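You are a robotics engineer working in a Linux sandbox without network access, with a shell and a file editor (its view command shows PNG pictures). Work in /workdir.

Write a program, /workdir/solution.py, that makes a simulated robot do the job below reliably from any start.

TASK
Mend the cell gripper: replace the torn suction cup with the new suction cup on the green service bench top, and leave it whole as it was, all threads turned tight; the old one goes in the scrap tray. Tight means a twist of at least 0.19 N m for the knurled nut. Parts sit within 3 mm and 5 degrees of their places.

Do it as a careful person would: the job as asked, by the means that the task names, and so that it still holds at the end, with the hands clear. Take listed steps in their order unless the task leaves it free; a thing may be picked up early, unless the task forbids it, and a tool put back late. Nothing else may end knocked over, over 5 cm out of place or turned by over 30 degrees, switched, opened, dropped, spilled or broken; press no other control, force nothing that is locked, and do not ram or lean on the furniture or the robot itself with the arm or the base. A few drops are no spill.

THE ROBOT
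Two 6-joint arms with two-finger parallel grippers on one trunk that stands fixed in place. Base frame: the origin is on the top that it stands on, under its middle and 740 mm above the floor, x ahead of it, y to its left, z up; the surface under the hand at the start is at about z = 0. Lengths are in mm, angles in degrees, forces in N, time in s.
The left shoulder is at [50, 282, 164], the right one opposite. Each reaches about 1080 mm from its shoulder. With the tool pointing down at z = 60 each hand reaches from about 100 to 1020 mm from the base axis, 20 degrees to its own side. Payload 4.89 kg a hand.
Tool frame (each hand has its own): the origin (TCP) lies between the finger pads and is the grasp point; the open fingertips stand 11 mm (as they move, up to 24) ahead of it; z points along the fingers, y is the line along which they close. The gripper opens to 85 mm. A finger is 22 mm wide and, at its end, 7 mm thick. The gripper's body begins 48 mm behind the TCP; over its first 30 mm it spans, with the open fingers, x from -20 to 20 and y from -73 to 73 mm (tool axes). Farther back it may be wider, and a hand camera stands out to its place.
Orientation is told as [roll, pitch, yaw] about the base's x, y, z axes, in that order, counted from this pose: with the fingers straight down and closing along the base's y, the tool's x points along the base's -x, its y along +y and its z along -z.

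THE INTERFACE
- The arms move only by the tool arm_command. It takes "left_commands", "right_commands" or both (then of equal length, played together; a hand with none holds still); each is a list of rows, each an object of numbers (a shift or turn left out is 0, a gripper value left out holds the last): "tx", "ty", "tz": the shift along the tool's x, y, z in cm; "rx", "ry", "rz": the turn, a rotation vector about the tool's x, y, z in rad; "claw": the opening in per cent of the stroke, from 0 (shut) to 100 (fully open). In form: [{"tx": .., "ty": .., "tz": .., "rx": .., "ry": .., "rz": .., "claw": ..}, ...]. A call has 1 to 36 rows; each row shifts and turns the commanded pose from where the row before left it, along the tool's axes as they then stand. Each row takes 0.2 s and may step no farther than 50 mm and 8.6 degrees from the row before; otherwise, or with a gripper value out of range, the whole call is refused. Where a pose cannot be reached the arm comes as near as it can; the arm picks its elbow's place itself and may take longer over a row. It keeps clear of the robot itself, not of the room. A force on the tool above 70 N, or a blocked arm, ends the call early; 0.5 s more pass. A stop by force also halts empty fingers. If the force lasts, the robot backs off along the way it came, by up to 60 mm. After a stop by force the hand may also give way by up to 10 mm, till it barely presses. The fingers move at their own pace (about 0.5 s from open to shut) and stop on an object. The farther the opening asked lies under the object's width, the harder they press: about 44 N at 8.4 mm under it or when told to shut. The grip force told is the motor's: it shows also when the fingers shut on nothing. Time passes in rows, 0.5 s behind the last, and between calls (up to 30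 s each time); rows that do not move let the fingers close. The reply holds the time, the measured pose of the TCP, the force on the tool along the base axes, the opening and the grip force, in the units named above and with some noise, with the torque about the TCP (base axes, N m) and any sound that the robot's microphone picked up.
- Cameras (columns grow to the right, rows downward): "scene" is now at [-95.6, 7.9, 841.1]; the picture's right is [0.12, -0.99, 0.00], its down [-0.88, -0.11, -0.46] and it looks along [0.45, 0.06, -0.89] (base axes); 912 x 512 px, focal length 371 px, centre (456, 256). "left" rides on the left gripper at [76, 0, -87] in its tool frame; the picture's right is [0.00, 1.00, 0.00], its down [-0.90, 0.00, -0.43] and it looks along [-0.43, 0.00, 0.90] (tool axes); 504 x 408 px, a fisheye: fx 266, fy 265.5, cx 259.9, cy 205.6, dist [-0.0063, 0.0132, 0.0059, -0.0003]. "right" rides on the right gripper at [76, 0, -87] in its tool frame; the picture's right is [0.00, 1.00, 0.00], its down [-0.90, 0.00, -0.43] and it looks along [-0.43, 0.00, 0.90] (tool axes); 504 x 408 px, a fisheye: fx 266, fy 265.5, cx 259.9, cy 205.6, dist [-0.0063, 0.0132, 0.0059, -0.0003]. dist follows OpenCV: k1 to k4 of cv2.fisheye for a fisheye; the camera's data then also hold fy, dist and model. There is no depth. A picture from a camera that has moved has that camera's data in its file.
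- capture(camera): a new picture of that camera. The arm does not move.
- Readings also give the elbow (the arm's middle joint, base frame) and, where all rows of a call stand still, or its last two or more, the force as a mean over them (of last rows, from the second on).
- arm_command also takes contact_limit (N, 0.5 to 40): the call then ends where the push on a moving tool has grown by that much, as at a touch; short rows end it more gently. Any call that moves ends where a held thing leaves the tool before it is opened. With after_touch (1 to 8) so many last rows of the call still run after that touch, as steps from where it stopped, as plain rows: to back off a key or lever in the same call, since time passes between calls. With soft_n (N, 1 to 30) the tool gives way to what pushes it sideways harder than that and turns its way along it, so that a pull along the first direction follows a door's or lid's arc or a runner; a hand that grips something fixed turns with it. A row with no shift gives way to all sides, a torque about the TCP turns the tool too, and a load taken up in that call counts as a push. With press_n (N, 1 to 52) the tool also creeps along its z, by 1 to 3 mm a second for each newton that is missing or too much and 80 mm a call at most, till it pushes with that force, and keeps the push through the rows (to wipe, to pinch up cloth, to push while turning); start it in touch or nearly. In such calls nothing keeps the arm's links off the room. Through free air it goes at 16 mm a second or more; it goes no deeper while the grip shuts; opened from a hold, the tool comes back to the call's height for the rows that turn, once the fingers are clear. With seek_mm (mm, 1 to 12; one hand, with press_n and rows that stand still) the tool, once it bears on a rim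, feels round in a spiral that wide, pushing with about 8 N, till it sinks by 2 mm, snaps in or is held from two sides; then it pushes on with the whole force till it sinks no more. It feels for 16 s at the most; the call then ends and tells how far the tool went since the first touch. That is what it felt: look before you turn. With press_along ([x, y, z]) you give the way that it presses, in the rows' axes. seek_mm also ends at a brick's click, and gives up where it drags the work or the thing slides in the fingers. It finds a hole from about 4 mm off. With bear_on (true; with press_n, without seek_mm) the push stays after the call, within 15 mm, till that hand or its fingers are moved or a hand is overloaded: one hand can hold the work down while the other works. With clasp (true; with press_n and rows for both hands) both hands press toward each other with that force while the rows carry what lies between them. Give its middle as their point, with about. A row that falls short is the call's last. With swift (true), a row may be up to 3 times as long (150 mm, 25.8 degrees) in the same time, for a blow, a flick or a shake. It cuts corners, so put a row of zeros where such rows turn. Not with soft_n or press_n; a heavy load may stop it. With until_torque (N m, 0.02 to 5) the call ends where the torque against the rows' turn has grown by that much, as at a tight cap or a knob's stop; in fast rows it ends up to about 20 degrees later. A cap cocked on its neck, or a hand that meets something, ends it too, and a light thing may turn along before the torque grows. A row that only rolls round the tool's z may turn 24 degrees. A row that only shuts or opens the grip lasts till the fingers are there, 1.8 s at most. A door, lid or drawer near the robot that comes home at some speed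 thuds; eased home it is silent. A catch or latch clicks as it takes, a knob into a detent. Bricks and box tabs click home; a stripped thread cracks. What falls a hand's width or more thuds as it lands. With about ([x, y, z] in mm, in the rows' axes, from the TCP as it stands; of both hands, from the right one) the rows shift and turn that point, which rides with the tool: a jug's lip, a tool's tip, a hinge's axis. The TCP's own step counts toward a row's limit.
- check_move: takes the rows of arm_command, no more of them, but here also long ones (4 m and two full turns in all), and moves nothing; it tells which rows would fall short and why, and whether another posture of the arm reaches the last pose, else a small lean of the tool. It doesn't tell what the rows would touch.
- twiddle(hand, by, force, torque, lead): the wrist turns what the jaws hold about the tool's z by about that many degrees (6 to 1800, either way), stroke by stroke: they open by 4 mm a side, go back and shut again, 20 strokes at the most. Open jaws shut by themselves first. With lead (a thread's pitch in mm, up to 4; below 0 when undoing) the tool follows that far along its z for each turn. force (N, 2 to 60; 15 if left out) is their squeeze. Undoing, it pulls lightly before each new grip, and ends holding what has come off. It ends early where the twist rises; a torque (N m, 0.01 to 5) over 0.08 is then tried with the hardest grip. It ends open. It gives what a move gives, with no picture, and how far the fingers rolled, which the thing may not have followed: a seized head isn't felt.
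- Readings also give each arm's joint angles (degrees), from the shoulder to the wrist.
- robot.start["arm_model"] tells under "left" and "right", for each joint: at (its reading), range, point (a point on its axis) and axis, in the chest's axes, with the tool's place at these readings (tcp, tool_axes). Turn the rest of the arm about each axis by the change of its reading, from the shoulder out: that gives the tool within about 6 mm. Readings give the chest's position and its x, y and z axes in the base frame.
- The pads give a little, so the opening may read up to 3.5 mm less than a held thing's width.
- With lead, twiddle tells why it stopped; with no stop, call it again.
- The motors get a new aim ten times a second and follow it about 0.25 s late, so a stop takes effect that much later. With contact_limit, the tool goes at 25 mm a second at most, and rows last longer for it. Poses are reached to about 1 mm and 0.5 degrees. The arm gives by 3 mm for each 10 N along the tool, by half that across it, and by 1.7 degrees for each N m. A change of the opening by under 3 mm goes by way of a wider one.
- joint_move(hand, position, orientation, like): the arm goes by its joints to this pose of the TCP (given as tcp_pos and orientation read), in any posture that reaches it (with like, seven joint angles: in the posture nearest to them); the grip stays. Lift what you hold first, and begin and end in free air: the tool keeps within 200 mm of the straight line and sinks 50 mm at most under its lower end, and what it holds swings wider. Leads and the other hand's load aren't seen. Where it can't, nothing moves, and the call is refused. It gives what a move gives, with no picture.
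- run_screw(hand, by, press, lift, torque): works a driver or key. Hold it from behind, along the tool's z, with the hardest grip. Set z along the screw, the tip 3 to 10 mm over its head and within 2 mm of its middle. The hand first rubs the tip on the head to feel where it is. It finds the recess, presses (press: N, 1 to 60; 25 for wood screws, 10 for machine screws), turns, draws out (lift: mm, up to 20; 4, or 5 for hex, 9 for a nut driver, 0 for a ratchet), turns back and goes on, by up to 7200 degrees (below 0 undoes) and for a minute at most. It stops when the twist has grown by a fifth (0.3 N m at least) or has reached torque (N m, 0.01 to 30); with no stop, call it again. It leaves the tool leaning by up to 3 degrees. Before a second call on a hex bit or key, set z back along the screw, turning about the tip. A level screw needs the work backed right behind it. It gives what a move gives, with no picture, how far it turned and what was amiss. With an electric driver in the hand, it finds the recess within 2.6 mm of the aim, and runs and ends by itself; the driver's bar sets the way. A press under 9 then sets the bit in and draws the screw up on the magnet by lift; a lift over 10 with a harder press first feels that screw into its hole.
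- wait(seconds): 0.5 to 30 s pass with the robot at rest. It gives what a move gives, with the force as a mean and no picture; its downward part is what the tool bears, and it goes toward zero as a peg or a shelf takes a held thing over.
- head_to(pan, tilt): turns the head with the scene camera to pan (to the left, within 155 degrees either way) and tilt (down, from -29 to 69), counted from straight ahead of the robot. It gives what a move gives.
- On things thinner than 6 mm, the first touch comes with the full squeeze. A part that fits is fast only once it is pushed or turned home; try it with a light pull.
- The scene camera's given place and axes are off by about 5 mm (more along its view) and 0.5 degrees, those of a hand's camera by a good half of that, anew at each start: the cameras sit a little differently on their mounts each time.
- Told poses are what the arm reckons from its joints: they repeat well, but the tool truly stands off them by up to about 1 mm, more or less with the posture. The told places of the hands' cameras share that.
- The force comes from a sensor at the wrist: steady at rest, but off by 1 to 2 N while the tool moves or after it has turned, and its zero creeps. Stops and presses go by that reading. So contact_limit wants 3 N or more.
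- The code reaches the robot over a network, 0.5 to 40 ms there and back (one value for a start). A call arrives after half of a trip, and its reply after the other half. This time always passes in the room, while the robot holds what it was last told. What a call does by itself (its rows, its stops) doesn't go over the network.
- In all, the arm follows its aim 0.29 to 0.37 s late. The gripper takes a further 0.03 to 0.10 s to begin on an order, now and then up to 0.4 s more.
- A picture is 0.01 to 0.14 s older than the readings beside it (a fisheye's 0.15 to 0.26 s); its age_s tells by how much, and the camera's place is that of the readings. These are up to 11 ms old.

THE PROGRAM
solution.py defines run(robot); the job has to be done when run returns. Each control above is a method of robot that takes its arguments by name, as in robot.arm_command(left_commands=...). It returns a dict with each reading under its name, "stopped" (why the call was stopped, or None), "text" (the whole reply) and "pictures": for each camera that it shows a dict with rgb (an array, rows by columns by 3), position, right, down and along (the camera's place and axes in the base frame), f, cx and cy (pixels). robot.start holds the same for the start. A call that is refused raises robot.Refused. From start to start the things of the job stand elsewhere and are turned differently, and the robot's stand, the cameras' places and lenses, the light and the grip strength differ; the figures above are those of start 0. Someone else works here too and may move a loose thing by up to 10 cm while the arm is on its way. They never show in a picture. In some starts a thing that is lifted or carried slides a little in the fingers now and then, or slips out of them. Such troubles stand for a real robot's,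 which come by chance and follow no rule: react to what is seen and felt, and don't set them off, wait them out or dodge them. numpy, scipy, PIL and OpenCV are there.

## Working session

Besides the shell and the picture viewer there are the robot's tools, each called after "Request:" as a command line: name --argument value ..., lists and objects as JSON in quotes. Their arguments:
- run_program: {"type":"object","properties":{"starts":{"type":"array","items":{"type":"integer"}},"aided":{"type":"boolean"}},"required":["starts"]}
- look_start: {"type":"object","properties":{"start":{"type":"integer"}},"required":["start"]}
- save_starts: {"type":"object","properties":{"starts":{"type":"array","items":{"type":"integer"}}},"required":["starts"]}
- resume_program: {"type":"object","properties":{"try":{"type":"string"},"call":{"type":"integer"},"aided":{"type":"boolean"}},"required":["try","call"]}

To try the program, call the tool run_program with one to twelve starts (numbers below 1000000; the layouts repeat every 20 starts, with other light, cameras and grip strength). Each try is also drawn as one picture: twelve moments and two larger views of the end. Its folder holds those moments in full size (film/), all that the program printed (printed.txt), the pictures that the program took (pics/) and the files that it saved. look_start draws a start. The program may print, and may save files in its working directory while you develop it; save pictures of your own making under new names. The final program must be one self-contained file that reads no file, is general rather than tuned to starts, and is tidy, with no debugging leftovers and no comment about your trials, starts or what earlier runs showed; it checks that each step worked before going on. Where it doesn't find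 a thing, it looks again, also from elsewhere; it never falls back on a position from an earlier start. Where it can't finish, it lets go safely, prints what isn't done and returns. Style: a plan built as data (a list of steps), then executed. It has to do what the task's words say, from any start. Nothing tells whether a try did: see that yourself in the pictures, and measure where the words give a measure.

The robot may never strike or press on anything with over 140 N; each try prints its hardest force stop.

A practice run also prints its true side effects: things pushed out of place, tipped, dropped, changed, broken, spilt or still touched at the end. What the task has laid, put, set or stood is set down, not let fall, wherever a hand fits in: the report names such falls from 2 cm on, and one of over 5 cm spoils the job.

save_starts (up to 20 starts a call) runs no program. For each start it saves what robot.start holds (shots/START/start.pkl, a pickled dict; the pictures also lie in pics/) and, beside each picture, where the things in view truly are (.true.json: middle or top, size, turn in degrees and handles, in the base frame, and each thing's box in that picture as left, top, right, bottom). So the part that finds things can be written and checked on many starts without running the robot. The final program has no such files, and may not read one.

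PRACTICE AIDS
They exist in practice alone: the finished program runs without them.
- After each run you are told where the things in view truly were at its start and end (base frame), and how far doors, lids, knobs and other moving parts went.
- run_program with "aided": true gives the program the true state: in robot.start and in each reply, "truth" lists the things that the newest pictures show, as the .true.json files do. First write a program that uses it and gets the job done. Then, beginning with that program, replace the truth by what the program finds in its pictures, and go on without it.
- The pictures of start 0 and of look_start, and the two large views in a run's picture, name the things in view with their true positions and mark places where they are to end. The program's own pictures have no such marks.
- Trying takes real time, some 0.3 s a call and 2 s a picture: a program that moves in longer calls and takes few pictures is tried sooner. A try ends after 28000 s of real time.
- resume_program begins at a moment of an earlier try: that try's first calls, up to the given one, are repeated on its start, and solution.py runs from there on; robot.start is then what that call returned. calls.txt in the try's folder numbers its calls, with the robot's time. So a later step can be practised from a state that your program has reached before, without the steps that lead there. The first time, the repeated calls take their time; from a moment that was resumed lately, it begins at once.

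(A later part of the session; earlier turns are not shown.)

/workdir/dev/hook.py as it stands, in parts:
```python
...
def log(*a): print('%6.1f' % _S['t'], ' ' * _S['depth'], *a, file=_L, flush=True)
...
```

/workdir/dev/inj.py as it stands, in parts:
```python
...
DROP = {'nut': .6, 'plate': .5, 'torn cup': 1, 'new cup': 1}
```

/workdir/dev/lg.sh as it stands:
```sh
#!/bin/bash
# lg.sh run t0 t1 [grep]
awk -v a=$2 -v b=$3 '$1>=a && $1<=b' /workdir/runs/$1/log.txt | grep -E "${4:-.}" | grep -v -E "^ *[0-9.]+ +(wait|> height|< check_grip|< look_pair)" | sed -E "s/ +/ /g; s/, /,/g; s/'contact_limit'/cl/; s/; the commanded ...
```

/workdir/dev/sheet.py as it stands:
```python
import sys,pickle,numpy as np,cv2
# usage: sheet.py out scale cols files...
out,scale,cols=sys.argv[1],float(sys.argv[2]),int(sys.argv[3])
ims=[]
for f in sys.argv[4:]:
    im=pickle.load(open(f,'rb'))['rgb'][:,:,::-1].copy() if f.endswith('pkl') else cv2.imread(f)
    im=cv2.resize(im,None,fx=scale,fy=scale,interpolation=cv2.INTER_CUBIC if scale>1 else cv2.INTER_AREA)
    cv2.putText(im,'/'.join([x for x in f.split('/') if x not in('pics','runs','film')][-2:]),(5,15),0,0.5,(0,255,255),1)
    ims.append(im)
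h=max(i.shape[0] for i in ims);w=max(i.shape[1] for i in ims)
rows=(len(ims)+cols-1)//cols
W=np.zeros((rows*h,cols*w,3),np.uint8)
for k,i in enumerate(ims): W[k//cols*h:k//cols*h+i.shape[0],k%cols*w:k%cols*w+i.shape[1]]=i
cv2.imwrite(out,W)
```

Request:
run_program --starts '[100,101,102,103,104,105,106,107]' --aided true

```text
start 100: the program ran to its end; ended at 683 s after 541 calls; force stops 0; side effects: none; picture: runs/015_start100/film.png
truly, at the start (base frame, mm): suction cup middle [368.0, 59.0, 90.0], turned -90.0 degrees; suction cup middle [368.0, 80.0, 90.0], turned -90.0 degrees; suction cup middle [263.0, -11.0, 26.0], turned -177.0 degrees; suction cup middle [368.0, -37.0, 90.0], turned -90.0 degrees; retaining plate middle [368.0, 21.0, 98.0], turned -90.0 degrees; knurled nut middle [368.0, 21.0, 115.0], turned -90.0 degrees; torn suction cup middle [368.0, -17.0, 90.0], turned -90.0 degrees; grip scrap top [379.0, -137.0, 4.0], turned -99.0 degrees; scrap tray middle [379.0, -137.0, 18.0], turned -99.0 degrees
truly, at the end (base frame, mm): suction cup middle [368.0, 59.0, 90.0], turned -90.0 degrees; suction cup middle [368.0, 79.0, 90.0], turned -90.0 degrees; suction cup middle [368.0, -17.0, 90.0], turned -176.0 degrees; suction cup middle [368.0, -38.0, 90.0], turned -90.0 degrees; retaining plate middle [368.0, 21.0, 98.0], turned -90.0 degrees; knurled nut middle [368.0, 21.0, 115.0], turned -99.0 degrees; torn suction cup middle [380.0, -136.0, 30.0], turned -90.0 degrees; grip scrap top [379.0, -137.0, 4.0], turned -99.0 degrees; scrap tray middle [379.0, -137.0, 18.0], turned -99.0 degrees
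set the retaining plate aside: the plate slipped out of the fingers
put the torn cup in the scrap tray: the torn cup slipped out of the fingers
seat the new cup: the new cup slipped out of the fingers
set the nut on its stud: the nut slipped out of the fingers
The cell gripper is mended.

start 101: the program ran to its end; ended at 429 s after 340 calls; force stops 0; side effects: none; picture: runs/015_start101/film.png
truly, at the start (base frame, mm): suction cup middle [318.0, 9.0, 90.0], turned -90.0 degrees; suction cup middle [318.0, 30.0, 90.0], turned -90.0 degrees; suction cup middle [419.0, 74.0, 26.0], turned 137.0 degrees; suction cup middle [318.0, -87.0, 90.0], turned -90.0 degrees; retaining plate middle [318.0, -29.0, 98.0], turned -90.0 degrees; knurled nut middle [318.0, -29.0, 115.0], turned -90.0 degrees; torn suction cup middle [318.0, -67.0, 90.0], turned -90.0 degrees; grip scrap top [358.0, -178.0, 4.0], turned 106.0 degrees; scrap tray middle [358.0, -178.0, 18.0], turned 106.0 degrees
truly, at the end (base frame, mm): suction cup middle [318.0, 9.0, 90.0], turned -90.0 degrees; suction cup middle [318.0, 29.0, 90.0], turned -90.0 degrees; suction cup middle [456.0, 27.0, 11.0], turned -65.0 degrees; suction cup middle [318.0, -87.0, 90.0], turned -90.0 degrees; retaining plate middle [482.0, -28.0, 10.0], turned -90.0 degrees; knurled nut middle [192.0, -28.0, 8.0], turned -66.0 degrees; torn suction cup middle [358.0, -178.0, 30.0], turned -80.0 degrees; grip scrap top [358.0, -178.0, 4.0], turned 106.0 degrees; scrap tray middle [358.0, -178.0, 18.0], turned 106.0 degrees
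set the retaining plate aside: the plate slipped out of the fingers
put the torn cup in the scrap tray: the torn cup slipped out of the fingers
seat the new cup: the new cup slipped out of the fingers
seat the new cup: there is no room for the hand
seat the new cup: there is no room for the hand
seat the new cup: there is no room for the hand
seat the new cup: there is no room for the hand
seat the new cup: there is no room for the hand
seat the new cup: there is no room for the hand
seat the new cup: there is no room for the hand
seat the new cup: there is no room for the hand
seat the new cup: there is no room for the hand
Not done: seat the new cup; put the retaining plate back; set the nut on its stud; turn the nut tight; check the finished work

start 102: the program ran to its end; ended at 577 s after 435 calls; force stops 0; side effects: none; picture: runs/015_start102/film.png
truly, at the start (base frame, mm): suction cup middle [268.0, 9.0, 90.0], turned -90.0 degrees; suction cup middle [268.0, 30.0, 90.0], turned -90.0 degrees; suction cup middle [306.0, 134.0, 26.0], turned 30.0 degrees; suction cup middle [268.0, -87.0, 90.0], turned -90.0 degrees; retaining plate middle [268.0, -29.0, 98.0], turned -90.0 degrees; knurled nut middle [268.0, -29.0, 115.0], turned -90.0 degrees; torn suction cup middle [268.0, -67.0, 90.0], turned -90.0 degrees; grip scrap top [267.0, -185.0, 4.0], turned 17.0 degrees; scrap tray middle [267.0, -185.0, 18.0], turned 17.0 degrees
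truly, at the end (base frame, mm): suction cup middle [268.0, 9.0, 90.0], turned -90.0 degrees; suction cup middle [268.0, 29.0, 90.0], turned -90.0 degrees; suction cup middle [268.0, -67.0, 90.0], turned -56.0 degrees; suction cup middle [268.0, -87.0, 90.0], turned -90.0 degrees; retaining plate middle [268.0, -30.0, 98.0], turned -90.0 degrees; knurled nut middle [268.0, -29.0, 115.0], turned -59.0 degrees; torn suction cup middle [268.0, -185.0, 30.0], turned -92.0 degrees; grip scrap top [267.0, -185.0, 4.0], turned 17.0 degrees; scrap tray middle [267.0, -185.0, 18.0], turned 17.0 degrees
put the torn cup in the scrap tray: the torn cup slipped out of the fingers
seat the new cup: the new cup slipped out of the fingers
The cell gripper is mended.

start 103: the program ran to its end; ended at 415 s after 324 calls; force stops 0; side effects: none; picture: runs/015_start103/film.png
truly, at the start (base frame, mm): suction cup middle [318.0, 59.0, 90.0], turned -90.0 degrees; suction cup middle [318.0, 80.0, 90.0], turned -90.0 degrees; suction cup middle [448.0, 38.0, 26.0], turned 108.0 degrees; suction cup middle [318.0, -37.0, 90.0], turned -90.0 degrees; retaining plate middle [318.0, 21.0, 98.0], turned -90.0 degrees; knurled nut middle [318.0, 21.0, 115.0], turned -90.0 degrees; torn suction cup middle [318.0, -17.0, 90.0], turned -90.0 degrees; grip scrap top [318.0, -169.0, 4.0], turned -90.0 degrees
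truly, at the end (base frame, mm): suction cup middle [318.0, 59.0, 90.0], turned -90.0 degrees; suction cup middle [318.0, 79.0, 90.0], turned -90.0 degrees; suction cup middle [525.0, 54.0, 9.0], turned -61.0 degrees; suction cup middle [318.0, -37.0, 90.0], turned -90.0 degrees; retaining plate middle [406.0, -64.0, 10.0], turned -91.0 degrees; knurled nut middle [191.0, 20.0, 8.0], turned -65.0 degrees; torn suction cup middle [320.0, -170.0, 30.0], turned -100.0 degrees; grip scrap top [318.0, -169.0, 4.0], turned -90.0 degrees; scrap tray middle [318.0, -169.0, 18.0], turned -90.0 degrees
set the retaining plate aside: the plate slipped out of the fingers
put the torn cup in the scrap tray: the torn cup slipped out of the fingers
seat the new cup: the new cup slipped out of the fingers
seat the new cup: the hand met something on its way down
seat the new cup: the hand met something on its way down
seat the new cup: the hand met something on its way down
seat the new cup: the arm fell short of its aim
seat the new cup: the hand met something on its way down
seat the new cup: the hand met something on its way down
seat the new cup: the hand met something on its way down
seat the new cup: the hand met something on its way down
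seat the new cup: the hand met something on its way down
Not done: seat the new cup; put the retaining plate back; set the nut on its stud; turn the nut tight; check the finished work

start 104: the program ran to its end; ended at 546 s after 444 calls; force stops 0; side effects: grip nut on the floor; grip cup worn was dropped, not set down; picture: runs/015_start104/film.png
truly, at the start (base frame, mm): suction cup middle [368.0, 59.0, 90.0], turned -90.0 degrees; suction cup middle [368.0, 80.0, 90.0], turned -90.0 degrees; suction cup middle [282.0, 74.0, 26.0], turned 27.0 degrees; suction cup middle [368.0, -37.0, 90.0], turned -90.0 degrees; retaining plate middle [368.0, 21.0, 98.0], turned -90.0 degrees; knurled nut middle [368.0, 21.0, 115.0], turned -90.0 degrees; torn suction cup middle [368.0, -17.0, 90.0], turned -90.0 degrees; grip scrap top [326.0, -102.0, 4.0], turned 180.0 degrees; scrap tray middle [326.0, -102.0, 18.0], turned 180.0 degrees
truly, at the end (base frame, mm): suction cup middle [368.0, 59.0, 90.0], turned -90.0 degrees; suction cup middle [368.0, 79.0, 90.0], turned -90.0 degrees; suction cup middle [368.0, -17.0, 90.0], turned 65.0 degrees; suction cup middle [368.0, -38.0, 90.0], turned -90.0 degrees; retaining plate middle [369.0, 21.0, 98.0], turned -90.0 degrees; torn suction cup middle [326.0, -102.0, 30.0], turned -111.0 degrees; grip scrap top [326.0, -102.0, 4.0], turned 180.0 degrees; scrap tray middle [326.0, -102.0, 18.0], turned 180.0 degrees
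put the torn cup in the scrap tray: the torn cup slipped out of the fingers
seat the new cup: the new cup slipped out of the fingers
put the retaining plate back: the plate is no longer where it was seen
put the retaining plate back: the plate slipped out of the fingers
set the nut on its stud: the nut slipped out of the fingers
set the nut on its stud: the nut is nowhere to be seen
set the nut on its stud: the arm fell short of its aim
set the nut on its stud: the arm fell short of its aim
set the nut on its stud: the arm fell short of its aim
set the nut on its stud: the arm fell short of its aim
set the nut on its stud: the arm fell short of its aim
set the nut on its stud: the arm fell short of its aim
set the nut on its stud: the arm fell short of its aim
set the nut on its stud: the arm fell short of its aim
draw the hand clear: the arm fell short of its aim
draw the hand clear: the arm fell short of its aim
draw the hand clear: the arm fell short of its aim
draw the hand clear: the arm fell short of its aim
draw the hand clear: the arm fell short of its aim
Not done: set the nut on its stud; turn the nut tight; check the finished work

start 105: the program ran to its end; ended at 565 s after 452 calls; force stops 0; side effects: grip cup worn was dropped, not set down; picture: runs/015_start105/film.png
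truly, at the start (base frame, mm): suction cup middle [368.0, 59.0, 90.0], turned -90.0 degrees; suction cup middle [368.0, 80.0, 90.0], turned -90.0 degrees; suction cup middle [218.0, 79.0, 26.0], turned -66.0 degrees; suction cup middle [368.0, -37.0, 90.0], turned -90.0 degrees; retaining plate middle [368.0, 21.0, 98.0], turned -90.0 degrees; knurled nut middle [368.0, 21.0, 115.0], turned -90.0 degrees; torn suction cup middle [368.0, -17.0, 90.0], turned -90.0 degrees; grip scrap top [317.0, -115.0, 4.0], turned 153.0 degrees; scrap tray middle [317.0, -115.0, 18.0], turned 153.0 degrees
truly, at the end (base frame, mm): suction cup middle [368.0, 59.0, 90.0], turned -90.0 degrees; suction cup middle [368.0, 80.0, 90.0], turned -90.0 degrees; suction cup middle [368.0, -17.0, 90.0], turned -78.0 degrees; suction cup middle [368.0, -38.0, 90.0], turned -90.0 degrees; retaining plate middle [368.0, 21.0, 98.0], turned -90.0 degrees; knurled nut middle [368.0, 21.0, 115.0], turned -137.0 degrees; torn suction cup middle [317.0, -116.0, 30.0], turned -97.0 degrees; grip scrap top [317.0, -115.0, 4.0], turned 153.0 degrees; scrap tray middle [317.0, -115.0, 18.0], turned 153.0 degrees
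set the retaining plate aside: the plate slipped out of the fingers
put the torn cup in the scrap tray: the torn cup slipped out of the fingers
seat the new cup: the new cup slipped out of the fingers
The cell gripper is mended.

start 106: the program ran to its end; ended at 961 s after 988 calls; force stops 0; side effects: grip cup worn was dropped, not set down; picture: runs/015_start106/film.png
truly, at the start (base frame, mm): suction cup middle [318.0, 59.0, 90.0], turned -90.0 degrees; suction cup middle [318.0, 80.0, 90.0], turned -90.0 degrees; suction cup middle [254.0, 25.0, 26.0], turned -126.0 degrees; suction cup middle [318.0, -37.0, 90.0], turned -90.0 degrees; retaining plate middle [318.0, 21.0, 98.0], turned -90.0 degrees; knurled nut middle [318.0, 21.0, 115.0], turned -90.0 degrees; torn suction cup middle [318.0, -17.0, 90.0], turned -90.0 degrees; grip scrap top [308.0, -126.0, 4.0], turned -14.0 degrees
truly, at the end (base frame, mm): suction cup middle [318.0, 59.0, 90.0], turned -90.0 degrees; suction cup middle [318.0, 80.0, 90.0], turned -90.0 degrees; suction cup middle [254.0, 25.0, 26.0], turned -126.0 degrees; suction cup middle [318.0, -38.0, 90.0], turned -90.0 degrees; retaining plate middle [424.0, 20.0, 10.0], turned -92.0 degrees; knurled nut middle [192.0, -27.0, 8.0], turned -70.0 degrees; torn suction cup middle [357.0, -71.0, 9.0], turned -97.0 degrees; grip scrap top [308.0, -126.0, 4.0], turned -14.0 degrees; scrap tray middle [308.0, -126.0, 18.0], turned -14.0 degrees
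set the retaining plate aside: the plate slipped out of the fingers
put the torn cup in the scrap tray: the torn cup slipped out of the fingers
put the torn cup in the scrap tray: the torn cup is nowhere to be seen
put the torn cup in the scrap tray: the torn cup is nowhere to be seen
put the torn cup in the scrap tray: the torn cup is nowhere to be seen
put the torn cup in the scrap tray: the torn cup is nowhere to be seen
put the torn cup in the scrap tray: the torn cup is nowhere to be seen
put the torn cup in the scrap tray: the torn cup is nowhere to be seen
put the torn cup in the scrap tray: the torn cup is nowhere to be seen
put the torn cup in the scrap tray: the torn cup is nowhere to be seen
put the torn cup in the scrap tray: the torn cup is nowhere to be seen
Not done: put the torn cup in the scrap tray; seat the new cup; put the retaining plate back; set the nut on its stud; turn the nut tight; check the finished work

start 107: the program ran to its end; ended at 420 s after 349 calls; force stops 0; side effects: none; picture: runs/015_start107/film.png
truly, at the start (base frame, mm): suction cup middle [268.0, 59.0, 90.0], turned -90.0 degrees; suction cup middle [268.0, 80.0, 90.0], turned -90.0 degrees; suction cup middle [184.0, 142.0, 26.0], turned -42.0 degrees; suction cup middle [268.0, -37.0, 90.0], turned -90.0 degrees; retaining plate middle [268.0, 21.0, 98.0], turned -90.0 degrees; knurled nut middle [268.0, 21.0, 115.0], turned -90.0 degrees; torn suction cup middle [268.0, -17.0, 90.0], turned -90.0 degrees; grip scrap top [268.0, -169.0, 4.0], turned -90.0 degrees
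truly, at the end (base frame, mm): suction cup middle [268.0, 59.0, 90.0], turned -90.0 degrees; suction cup middle [268.0, 79.0, 90.0], turned -90.0 degrees; suction cup middle [268.0, -18.0, 90.0], turned -78.0 degrees; suction cup middle [268.0, -38.0, 90.0], turned -88.0 degrees; retaining plate middle [107.0, 70.0, 10.0], turned -64.0 degrees; knurled nut middle [408.0, -52.0, 8.0], turned -50.0 degrees; torn suction cup middle [269.0, -171.0, 30.0], turned -97.0 degrees; grip scrap top [268.0, -169.0, 4.0], turned -90.0 degrees; scrap tray middle [268.0, -169.0, 18.0], turned -90.0 degrees
set the nut aside: the nut slipped out of the fingers
set the retaining plate aside: the plate slipped out of the fingers
put the torn cup in the scrap tray: the torn cup slipped out of the fingers
seat the new cup: the new cup slipped out of the fingers
put the retaining plate back: the plate lies so that it cannot be stood up
put the retaining plate back: the plate lies so that it cannot be stood up
put the retaining plate back: the plate lies so that it cannot be stood up
put the retaining plate back: the plate lies so that it cannot be stood up
put the retaining plate back: the plate lies so that it cannot be stood up
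put the retaining plate back: the plate lies so that it cannot be stood up
put the retaining plate back: the plate lies so that it cannot be stood up
put the retaining plate back: the plate lies so that it cannot be stood up
put the retaining plate back: the plate lies so that it cannot be stood up
put the retaining plate back: the plate lies so that it cannot be stood up
Not done: put the retaining plate back; set the nut on its stud; turn the nut tight; check the finished work
```

```bash
cd /workdir; cat > dev/drops.py <<'E'
import sys,re,glob
key={'nut':'knur','plate':'reta','torn':'torn','new':'suct'}
for d in sorted(glob.glob(f'/workdir/runs/{sys.argv[1]}_*')):
    L=open(d+'/log.txt').read().split('\n'); o=[]
    for i,l in enumerate(L):
        if '!! DROP' in l:
            w=l.split(); n=next((x for x in L[i:] if 'PIC' in x and key[w[3]] in x),'')
            m=re.search(key[w[3]]+'[^;]*',n); o.append(f"{w[0]} {w[3]} z{float(w[-1][:-1]):.0f} -> {m and m.group(0)[5:]}")
    print(d.split('start')[1],' | '.join(o))
E
python3 dev/drops.py 015; python3 dev/sheet.py /tmp/o.png 0.62 3 $(for s in 101 103 104 106 107; do ls runs/015_start$s/film/* | tail -1; done); ls runs/015_start101/film | tail -3
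```

```text
100 165.2 plate z190 -> [528, 19, 10] t0 y-90.0 | 195.4 torn z175 -> [368, -17, 90] t0 y-91.0 | 281.6 new z174 -> [368, -5, 98] t48 y-172.0 | 456.5 nut z191 -> [166, 29, 8] t0 y-109.0
101 158.2 plate z150 -> [318, -29, 98] t0 y-91.0 | 247.1 torn z160 -> [318, -67, 90] t0 y-85.0 | 332.7 new z190 -> [456, 27, 11] t103 y-65.0
102 211.8 torn z86 -> [268, -185, 30] t0 y-92.0 | 252.0 new z116 -> [305, 134, 26] t0 y21.0
103 162.8 plate z190 -> [406, -64, 10] t0 y-91.0 | 204.2 torn z117 -> [320, -170, 30] t0 y-100.0 | 246.7 new z190 -> [525, 54, 9] t91 y-61.0
104 204.5 torn z190 -> [326, -102, 30] t0 y-111.0 | 240.2 new z171 -> [281, 74, 26] t0 y35.0 | 345.0 plate z114 -> [567, -40, 10] t0 y-89.0 | 428.5 nut z190 -> [-1631, 960, -727] t90 y162.0
105 178.5 plate z190 -> [520, 23, 10] t0 y-161.0 | 221.1 torn z165 -> [317, -116, 30] t0 y-97.0 | 256.7 new z172 -> [218, 79, 26] t0 y-58.0
106 158.2 plate z190 -> [424, 20, 10] t0 y-92.0 | 191.8 torn z190 -> [357, -71, 9] t96 y-97.0
107 135.8 nut z109 -> [408, -52, 8] t0 y-50.0 | 168.4 plate z190 -> [107, 70, 10] t180 y-64.0 | 212.1 torn z190 -> [268, -17, 90] t0 y-87.0 | 294.9 new z153 -> [183, 142, 26] t0 y-47.0
09_285s.png
10_352s.png
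11_429s.png
```

View /tmp/o.png

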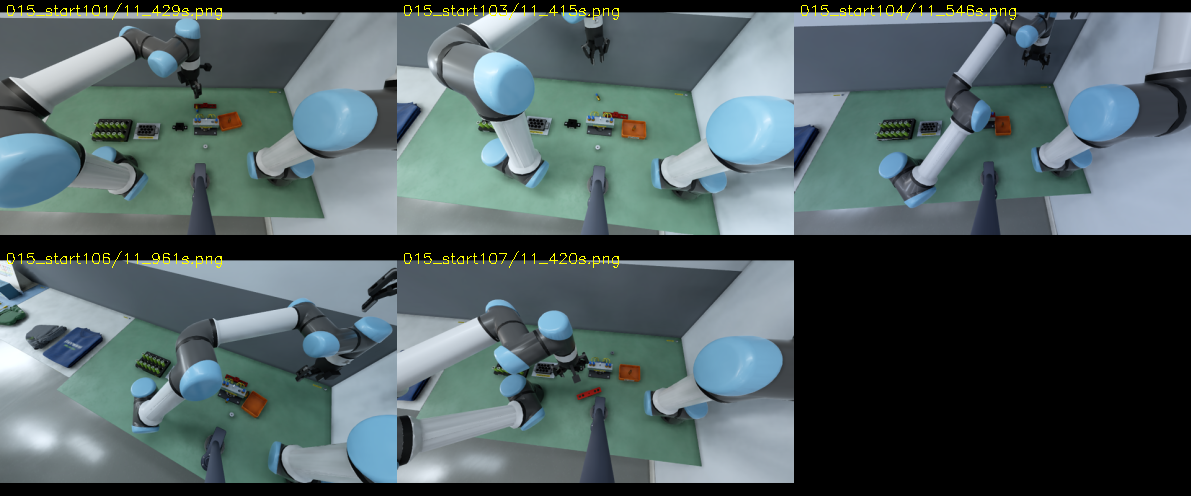

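```bash
cd /workdir; dev/lg.sh 015_start101 333 352 "< spot|!!|> pick|> stand" | cut -c1-150; echo; dev/lg.sh 015_start103 247 320 "arm_|< spot|!! (pick|stand)|> pick|> stand" | cut -c1-130 | sed -n '1,42p'; echo; dev/lg.sh 015_start104 430 546 "< spot|> look_pair|short|reach" | cut -c1-250 | head -30
```

```text
 338.9 !! carry Setback('the new cup slipped out of the fingers')
 338.9 !! seat Setback('the new cup slipped out of the fingers')
 338.9 > pick . new cup
 345.5 < spot <[480.7 29.9 12. ] tilt 96.3 yaw -81.5>

 252.7 a 1 [368.3,3.7,189.8] [0.2,0.1,95.3] [-2.7,-3.9,-0.3] [0.53,-0.45,0.06] 0.0 31.2 
 252.7 > pick . new cup
 254.2 a 1 [368.3,3.7,190.2] [0.2,0.1,95.3] [-3.3,-4.3,-0.7] [0.58,-0.52,0.06] 85.2 0.0 
 255.3 a 2 [393.0,62.1,190.3] [-0.3,0.3,104.8] [-3.5,-4.9,-0.6] [0.65,-0.58,0.06] 85.2 0.0 
 256.1 a 1 [394.6,62.4,160.2] [0.2,-0.5,105.3] [-3.4,-4.6,-0.3] [0.61,-0.54,0.07] 85.2 0.0 
 258.2 a 2 [316.5,42.2,158.9] [-0.4,0.1,104.8] [-3.1,-4.2,-0.5] [0.57,-0.5,0.07] 85.2 0.1 
 259.2 < spot <[503. 41.9 8.2] tilt 87.5 yaw 118.1>
 262.2 a 1 [316.8,42.4,190.4] [-0.3,0.2,104.8] [-3.5,-4.2,-0.4] [0.56,-0.56,0.04] 85.2 0.1 
 265.6 a 14 [316.4,42.2,189.7] [0.0,0.2,162.7] [6.4,8.8,0.6] [-1.17,1.06,-0.15] 85.2 0.0 
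 267.4 a 5 [493.1,104.1,190.7] [-0.1,0.0,-179.8] [6.2,8.5,0.6] [-1.13,1.02,-0.14] 85.2 0.0 
 268.3 a 1 [492.0,102.7,159.7] [-0.1,-0.2,-179.8] [6.3,8.9,0.8] [-1.18,1.02,-0.12] 85.2 0.0 
 270.4 a 2 [492.0,22.6,160.0] [0.2,-0.2,-179.8] [6.8,8.9,0.3] [-1.19,1.11,-0.14] 85.2 0.1 
 271.4 < spot <[502.7 41.6 7.1] tilt 84.5 yaw 119.6>
 276.2 a 1 [492.2,22.8,160.1] [0.4,-0.1,-179.9] [6.3,9.0,0.8] [-1.19,1.05,-0.14] 24.9 0.0 
 277.1 a 1 [491.8,22.9,190.1] [0.4,-0.1,-179.9] [6.7,8.7,0.5] [-1.16,1.08,-0.15] 24.9 0.1 
 278.7 a 5 [540.0,61.9,190.5] [-0.2,-13.8,-151.2] [-2.5,3.2,1.3] [-0.68,0.23,-0.15] 24.9 0.1 
 279.6 a 1 [542.5,64.0,167.0] [0.8,-13.3,-150.0] [-3.9,6.8,6.8] [-0.66,-0.47,0.34] 24.9 0.1 
 280.6 a 6 {cl: 10} [542.9,64.2,165.7] [0.9,-13.0,-149.9] [-0.1,-0.3,-0.1] [0.04,-0.02,-0.02] 24.9 0.2 ["stopped in row 1 : touch
 280.6 !! pick Setback('the hand met something on its way down')
 280.6 > pick . new cup
 281.5 a 1 [542.6,64.1,190.2] [0.9,-13.3,-150.0] [-0.3,0.0,-0.5] [0.01,-0.02,0.0] 24.9 0.1 
 282.7 a 1 [542.6,64.1,190.1] [0.9,-13.3,-150.0] [-0.2,0.2,-0.5] [-0.04,-0.02,-0.01] 85.2 0.0 
 283.8 a 2 [542.5,63.8,190.6] [-0.2,0.0,-154.9] [-0.1,-0.1,-0.4] [0.04,-0.01,-0.03] 85.2 0.1 
 285.3 a 4 [491.7,104.0,189.2] [0.2,0.2,179.8] [0.2,-0.5,-0.6] [0.09,0.03,-0.03] 85.2 0.0 
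 286.1 a 1 [492.1,103.2,160.3] [0.0,0.1,179.8] [-0.2,-0.5,-0.1] [0.08,-0.04,-0.02] 85.2 0.0 
 288.2 a 2 [492.6,23.1,159.4] [-0.1,-0.5,-179.7] [-0.3,-0.2,0.1] [0.04,-0.02,-0.04] 85.2 0.1 
 289.2 < spot <[502.2 42.1 6.6] tilt 83.3 yaw 119.1>
 293.2 a 1 [492.8,23.3,159.4] [0.1,-0.4,-179.7] [-0.2,0.2,0.0] [-0.02,-0.01,-0.03] 24.9 0.0 
 294.1 a 1 [492.6,23.1,190.0] [0.1,-0.4,-179.7] [-0.4,0.0,-0.2] [0.02,-0.04,-0.04] 24.9 0.1 
 295.5 a 4 [539.8,62.6,190.7] [-0.1,-13.6,-151.9] [-9.0,-5.4,0.8] [0.46,-0.81,-0.21] 24.9 0.0 
 296.4 a 1 [541.5,63.3,167.8] [0.8,-13.3,-151.1] [-13.2,-1.7,6.6] [0.41,-1.78,0.43] 24.9 0.1 
 297.5 a 6 {cl: 10} [541.9,63.3,163.8] [1.0,-13.1,-150.9] [0.0,0.2,-0.8] [-0.04,0.03,-0.02] 24.9 0.1 ["stopped in row 1 : touch
 297.5 !! pick Setback('the hand met something on its way down')
 297.5 > pick . new cup
 298.4 a 1 [541.2,63.1,190.5] [0.9,-13.4,-151.0] [0.4,-0.3,-0.8] [0.05,0.07,-0.05] 24.9 0.0 
 299.6 a 1 [541.2,63.0,190.5] [0.9,-13.4,-151.0] [0.4,0.0,-0.5] [0.01,0.06,-0.04] 85.2 0.1 
 300.7 a 2 [541.3,62.7,191.0] [0.1,-0.3,-156.1] [0.2,-0.4,-0.6] [0.07,0.01,-0.04] 85.2 0.1 
 302.0 a 3 [491.8,103.3,189.5] [-0.1,0.1,179.9] [0.8,-0.1,-0.9] [0.05,0.11,-0.03] 85.2 0.0 
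 302.8 a 1 [491.7,103.4,160.2] [-0.1,0.0,179.9] [0.5,-0.1,-0.4] [0.03,0.07,-0.02] 85.2 0.0 
 304.9 a 2 [492.0,22.9,159.2] [-0.3,0.1,179.9] [0.4,0.1,-0.8] [-0.01,0.08,-0.04] 85.2 0.0 
 305.9 < spot <[501.7 42.6 7.1] tilt 84.3 yaw 117.6>
 309.2 a 1 [492.0,23.3,159.3] [-0.1,0.1,179.9] [0.3,0.1,-0.9] [0.01,0.06,-0.04] 25.2 0.0 

 433.7 > look_pair . [235.6 19.9 15. ] 160 .
 440.2 > look_pair . [256.4 20.7 0. ] 290 (315,360,405)
 448.1 > look_pair . [476.4 20.7 0. ] 290 (135,180,225)
 455.0 > look_pair . [366.4 130.7 0. ] 290 (225,270,315)
 460.9 > look_pair . [366.4 -89.3 0. ] 290 (405,450,495)
 469.5 > look_pair . [296.4 20.7 0. ] 160 (315,360,405)
 474.8 > look_pair . [436.4 20.7 0. ] 160 (135,180,225)
 483.2 > look_pair . [420. 330. 0.] 290 .
 490.5 > look_pair . [ 420. -200. 0.] 290 .
 498.1 < spot <[ 667.5 -508.5 8.6] tilt 82.4 yaw -115.8>
 498.1 > look_pair . [ 654.2 -501.7 10.6] 160 .
 498.1 > look_pair . [ 654.2 -501.7 10.6] 160 .
 498.1 > look_pair . [256.4 20.7 0. ] 290 (315,360,405)
 506.1 > look_pair . [476.4 20.7 0. ] 290 (135,180,225)
 513.1 < spot <[ 653.9 -500.3 5.7] tilt 46.7 yaw 166.6>
 513.1 > look_pair . [ 655.5 -489.5 15.9] 160 .
 517.8 a 10 [569.7,-283.7,226.6] [0.3,0.1,154.8] [0.0,0.3,-0.2] [-0.06,-0.01,-0.02] 85.0 0.1 ['left hand out of reach,approached as far as the arm can: row 7 (row 7: joint 3 at its end (1 is
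 518.6 a 4 [570.7,-284.9,225.7] [0.4,0.2,154.8] [-0.4,0.7,-0.4] [-0.1,-0.06,-0.01] 85.0 0.1 ['left hand out of reach,approached as far as the arm can: row 1 (row 1: joint 3 at its end (1 is 
 518.6 !! look_pair Setback('the arm fell short of its aim')
 518.6 !! locate Setback('the arm fell short of its aim')
 518.6 !! pick Setback('the arm fell short of its aim')
 518.6 !! start_nut Setback('the arm fell short of its aim')
 518.6 > look_pair . [ 655.5 -489.5 15.9] 160 .
 519.5 a 4 [570.4,-286.7,224.7] [0.2,0.5,154.8] [0.0,1.0,-0.6] [-0.15,0.0,0.0] 85.0 0.2 ['left hand out of reach,approached as far as the arm can: row 1 (row 1: joint 3 at its end (1 is at t
 520.4 a 4 [571.3,-287.7,223.7] [0.5,0.6,154.4] [-0.3,0.7,0.1] [-0.12,-0.02,-0.01] 85.0 0.1 ['left hand out of reach,approached as far as the arm can: row 1 (row 1: joint 3 at its end (1 is 
 520.4 !! look_pair Setback('the arm fell short of its aim')
 520.4 !! locate Setback('the arm fell short of its aim')
 520.4 !! pick Setback('the arm fell short of its aim')
 520.4 !! start_nut Setback('the arm fell short of its aim')
 520.4 > look_pair . [ 655.5 -489.5 15.9] 160 .
```

```bash
cd /workdir; dev/lg.sh 015_start106 192 275 "PIC|fit 2 \(6,6,8|< spot|> look_pair|> locate" | sed -E 's/ suct.*//' | cut -c1-100 | tr '\n' ';' | cut -c1-2500; dev/lg.sh 015_start101 333 346 "PIC|fit" | cut -c1-90; python3 dev/sheet.py /tmp/o.png 1.2 3 runs/015_start106/v0{18,19,23,25,32}.pkl $(dev/lg.sh 015_start101 333 346 PIC | tail -1 | awk '{print "runs/015_start101/"$3".pkl"}')
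```

```text
 197.3 > locate . tray; 197.3 > look_pair . [ 309.2 -127.8 28. ] 160 .; 201.6 PIC v013; 203.7 PIC v014; 203.7 < spot <[ 309. -127.9 0. ] tilt 0.0 yaw 166.1>; 203.7 > locate . torn cup; 203.7 > look_pair . [313.8 -73.6 44. ] 160 .; 207.8 PIC v015; 210.1 PIC v016; 210.1 > look_pair . [208.4 20.2 0. ] 290 (315,360,405); 215.3 PIC v017; 217.3 PIC v018; 217.3 > look_pair . [428.4 20.2 0. ] 290 (135,180,225); 223.2 PIC v019; 225.3 PIC v020; 225.3 fit 2 (6,6,8,12,12,8) (<[367.3 -69.1 -2.8] tilt 18.3 yaw -0.7>,0.522); 225.3 fit 2 (6,6,8,12,12,8) (<[331.1 -66.9 6.5] tilt 86.2 yaw 84.0>,0.835); 225.3 fit 2 (6,6,8,12,12,8) (<[331.2 -67.2 6. ] tilt 85.1 yaw 85.3>,0.822); 225.3 fit 2 (6,6,8,12,12,8) (<[330.5 -67. 7.2] tilt 90.2 yaw 82.6>,0.828); 225.3 fit 2 (6,6,8,12,12,8) (<[330.8 -67. 6.9] tilt 88.1 yaw 83.1>,0.823); 225.3 < spot <[331.1 -66.9 7.6] tilt 86.2 yaw 84.0>; 225.3 > look_pair . [374.7 -72.2 10.6] 160 .; 229.5 PIC v021; 231.6 PIC v022; 231.6 > look_pair . [318.4 130.2 0. ] 290 (225,270,315); 236.3 PIC v023; 238.3 PIC v024; 238.3 > look_pair . [318.4 -89.8 0. ] 290 (405,450,495); 244.1 PIC v025; 246.2 PIC v026; 246.2 > look_pair . [248.4 20.2 0. ] 160 (315,360,405); 249.3 PIC v027; 251.3 PIC v028; 251.3 > look_pair . [388.4 20.2 0. ] 160 (135,180,225); 257.5 PIC v029; 259.5 PIC v030; 259.5 fit 2 (6,6,8,12,12,8) (<[378. -79.1 -19.9] tilt 17.8 yaw 1.1>,0.409); 259.5 fit 2 (6,6,8,12,12,8) (<[333.9 -71.1 -0.9] tilt 60.2 yaw 105.5>,0.557); 259.5 fit 2 (6,6,8,12,12,8) (<[331.5 -68.6 5. ] tilt 67.6 yaw 90.2>,0.641); 259.5 fit 2 (6,6,8,12,12,8) (<[329.6 -67.6 8.6] tilt 93.1 yaw 82.2>,0.687); 259.5 fit 2 (6,6,8,12,12,8) (<[329.6 -67.5 8.8] tilt 93.4 yaw 81.7>,0.689); 259.5 < spot <[331.5 -68.6 5.3] tilt 67.6 yaw 90.2>; 259.5 > look_pair . [372.2 -67.4 22.1] 160 .; 264.4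 PIC v031; 266.5 PIC v032; 266.5 fit 2 (6,6,8,12,12,8) (<[355.2 -73. 3.3] tilt 9.7 yaw 2.2>,0.256); 266.5 fit 2 (6,6,8,12,12,8) (<[330.6 -65.3 1.6] tilt 43.9 yaw 64.7>,0.352); 266.5 fit 2 (6,6,8,12,12,8) (<[330.6 -65.4 1.4] tilt 44.2 yaw 68.6>,0.352); 266.5 fit 2 (6,6,8,12,12,8) (<[320.4 -63.2 18.2] tilt 103.9 yaw 70.5>,0.248); 266.5 fit 2 (6,6,8,12,12,8) (<[321.8 -62.4 22.3] tilt 108.7 yaw 68.0>,0.246); 266.5 > look_pair . [420. 330. 0.] 290 .; 272.8 PIC v033; 274.9 PIC v034; 274.9 > look_pair . [ 420. -200. 0.] 290 .;
 343.4 PIC v032 suct [456,27,11] t103 y-65.0; reta [482,-28,10] t0 y-90.0; knur [192,-28,8
 345.5 PIC v033 suct [456,27,11] t103 y-65.0; reta [482,-28,10] t0 y-90.0; knur [192,-28,8
 345.5 fit 2 (6,6,8,12,12,8) (<[315.7 -87.7 64.5] tilt 0.1 yaw 0.0>,0.966)
 345.5 fit 2 (6,6,8,12,12,8) (<[ 312.1 -109.9 71.2] tilt 28.9 yaw 161.4>,0.329)
 345.5 fit 2 (6,6,8,12,12,8) (<[ 312.7 -110.5 71.2] tilt 29.7 yaw 170.7>,0.301)
 345.5 fit 2 (6,6,8,12,12,8) (<[ 308.4 -131.4 114. ] tilt 101.7 yaw 170.6>,0.19)
 345.5 fit 2 (6,6,8,12,12,8) (<[ 300.7 -125.4 107.5] tilt 84.3 yaw 158.1>,0.188)
 345.5 fit 2 (6,6,8,12,12,8) (<[419.2 22.4 -17.5] tilt 15.0 yaw -16.7>,0.36)
 345.5 fit 2 (6,6,8,12,12,8) (<[480.7 30.3 12.7] tilt 94.6 yaw -82.1>,0.746)
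 345.5 fit 2 (6,6,8,12,12,8) (<[481.1 31.6 7.2] tilt 89.6 yaw -78.9>,0.602)
 345.5 fit 2 (6,6,8,12,12,8) (<[480.7 29.9 14.3] tilt 96.3 yaw -81.5>,0.784)
 345.5 fit 2 (6,6,8,12,12,8) (<[480.6 30.2 14.1] tilt 96.0 yaw -80.8>,0.777)
```

View /tmp/o.png

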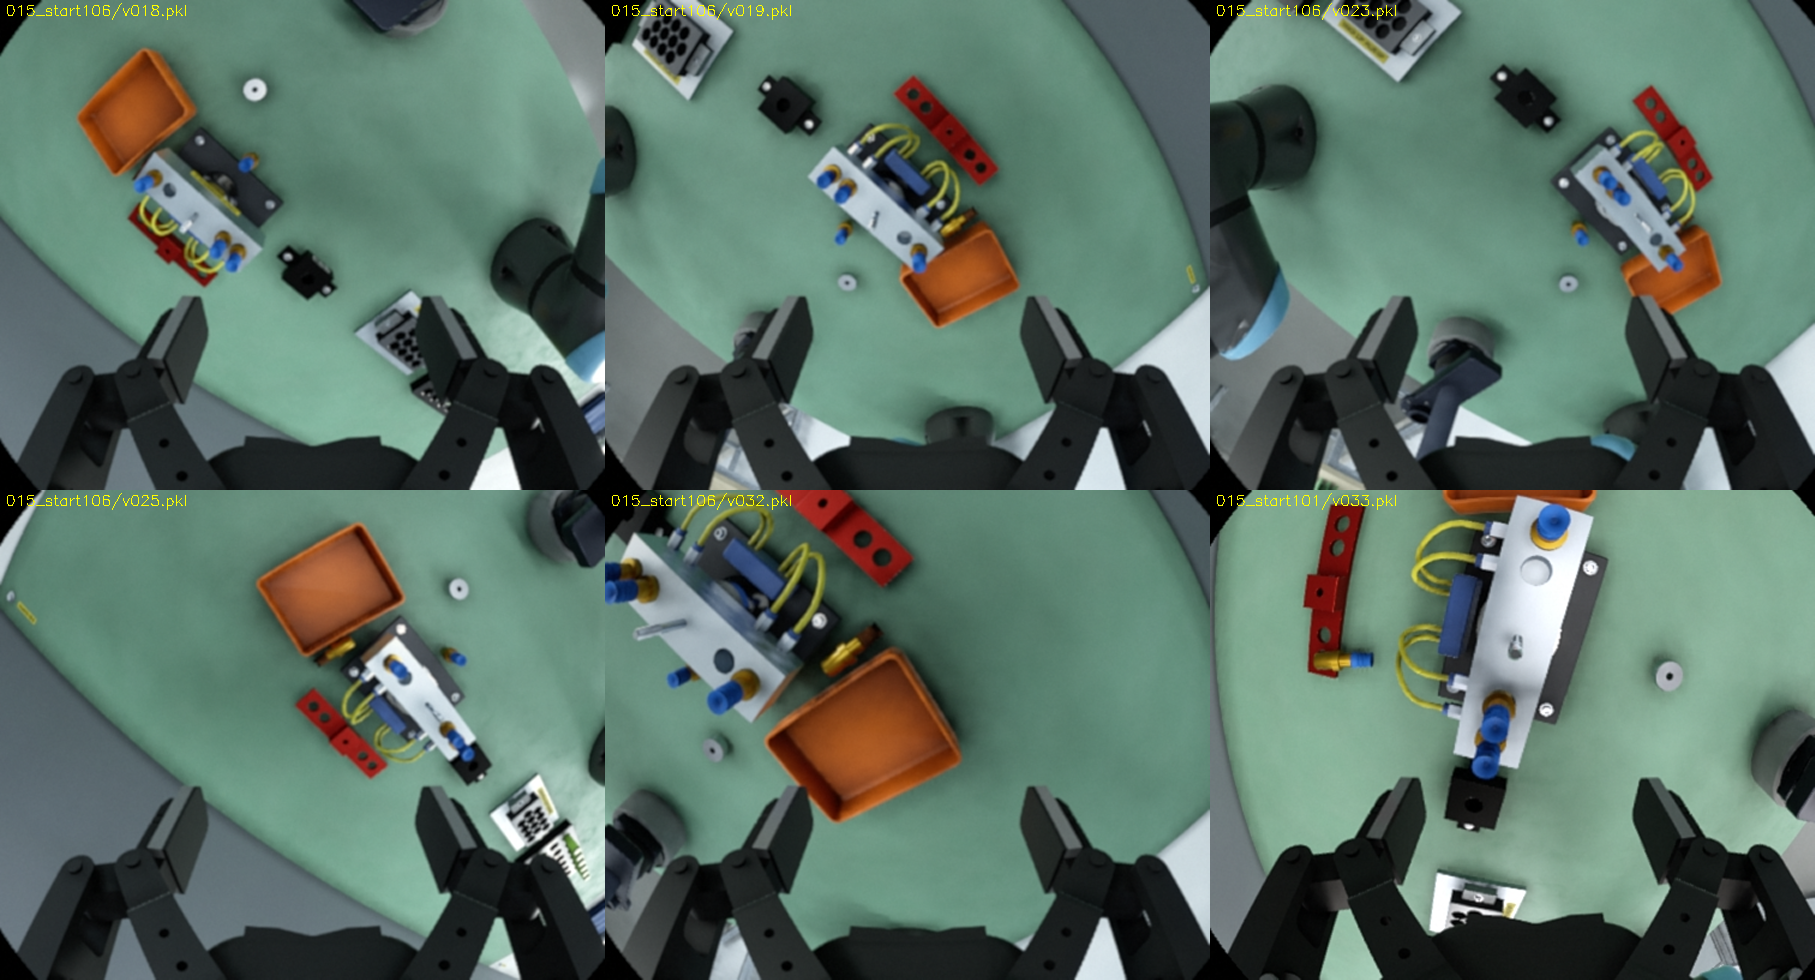

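```bash
cd /workdir; grep -m1 "out of reach" runs/015_start104/log.txt | cut -c100-700; grep -h "out of reach" runs/015_start103/log.txt | head -2 | cut -c1-500; dev/lg.sh 015_start100 282 365 "< spot|!!|> pick|> stand|GRIP|height|< carry|PIC" | sed -E 's/; reta.*//' | cut -c1-110
```

```text
0.02] 85.0 0.1 ['left hand out of reach, approached as far as the arm can: row 7 (row 7: joint 3 at its end (1 is at the shoulder); short by 33.0 mm and 1.0 degrees)']
 286.9 !! seat Setback('the new cup slipped out of the fingers')
 286.9 > pick . new cup
 292.5 PIC v024 suct [368,-5,98] t48 y-172.0
 294.6 PIC v025 suct [368,-5,98] t48 y-172.0
 294.6 < spot <[367.5 -23.2 80.8] tilt 46.9 yaw 171.5>
 305.7 PIC v026 suct [368,-5,98] t48 y-172.0
 311.3 GRIP <[-15.9 0.3 50.9] tilt 157.9 yaw -78.8>
 311.3 > stand_aside . new cup
 318.0 < carry <[240. -28. 0.] tilt 0.0 yaw 130.0>
 324.2 PIC v027 suct [240,-28,50] t1 y154.0
 324.2 GRIP <[-15.5 0.2 49.2] tilt 155.8 yaw -79.0>
 328.4 < height_over 3.36
 331.2 > pick . new cup
 338.1 PIC v028 suct [240,-29,26] t0 y154.0
 340.2 PIC v029 suct [240,-29,26] t0 y154.0
 340.2 < spot <[239.2 -27.4 -0. ] tilt 0.0 yaw -0.0>
 351.1 PIC v030 suct [240,-29,26] t0 y154.0
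 356.6 GRIP <[ 0.3 0.1 53.5] tilt 179.6 yaw 60.1>
 360.7 < carry <[367.3 -16.2 64. ] tilt 0.0 yaw 29.8>
 362.8 PIC v031 suct [368,-17,132] t0 y-176.0
 362.8 GRIP <[ 0.3 0.1 53.5] tilt 179.6 yaw 60.1>
```

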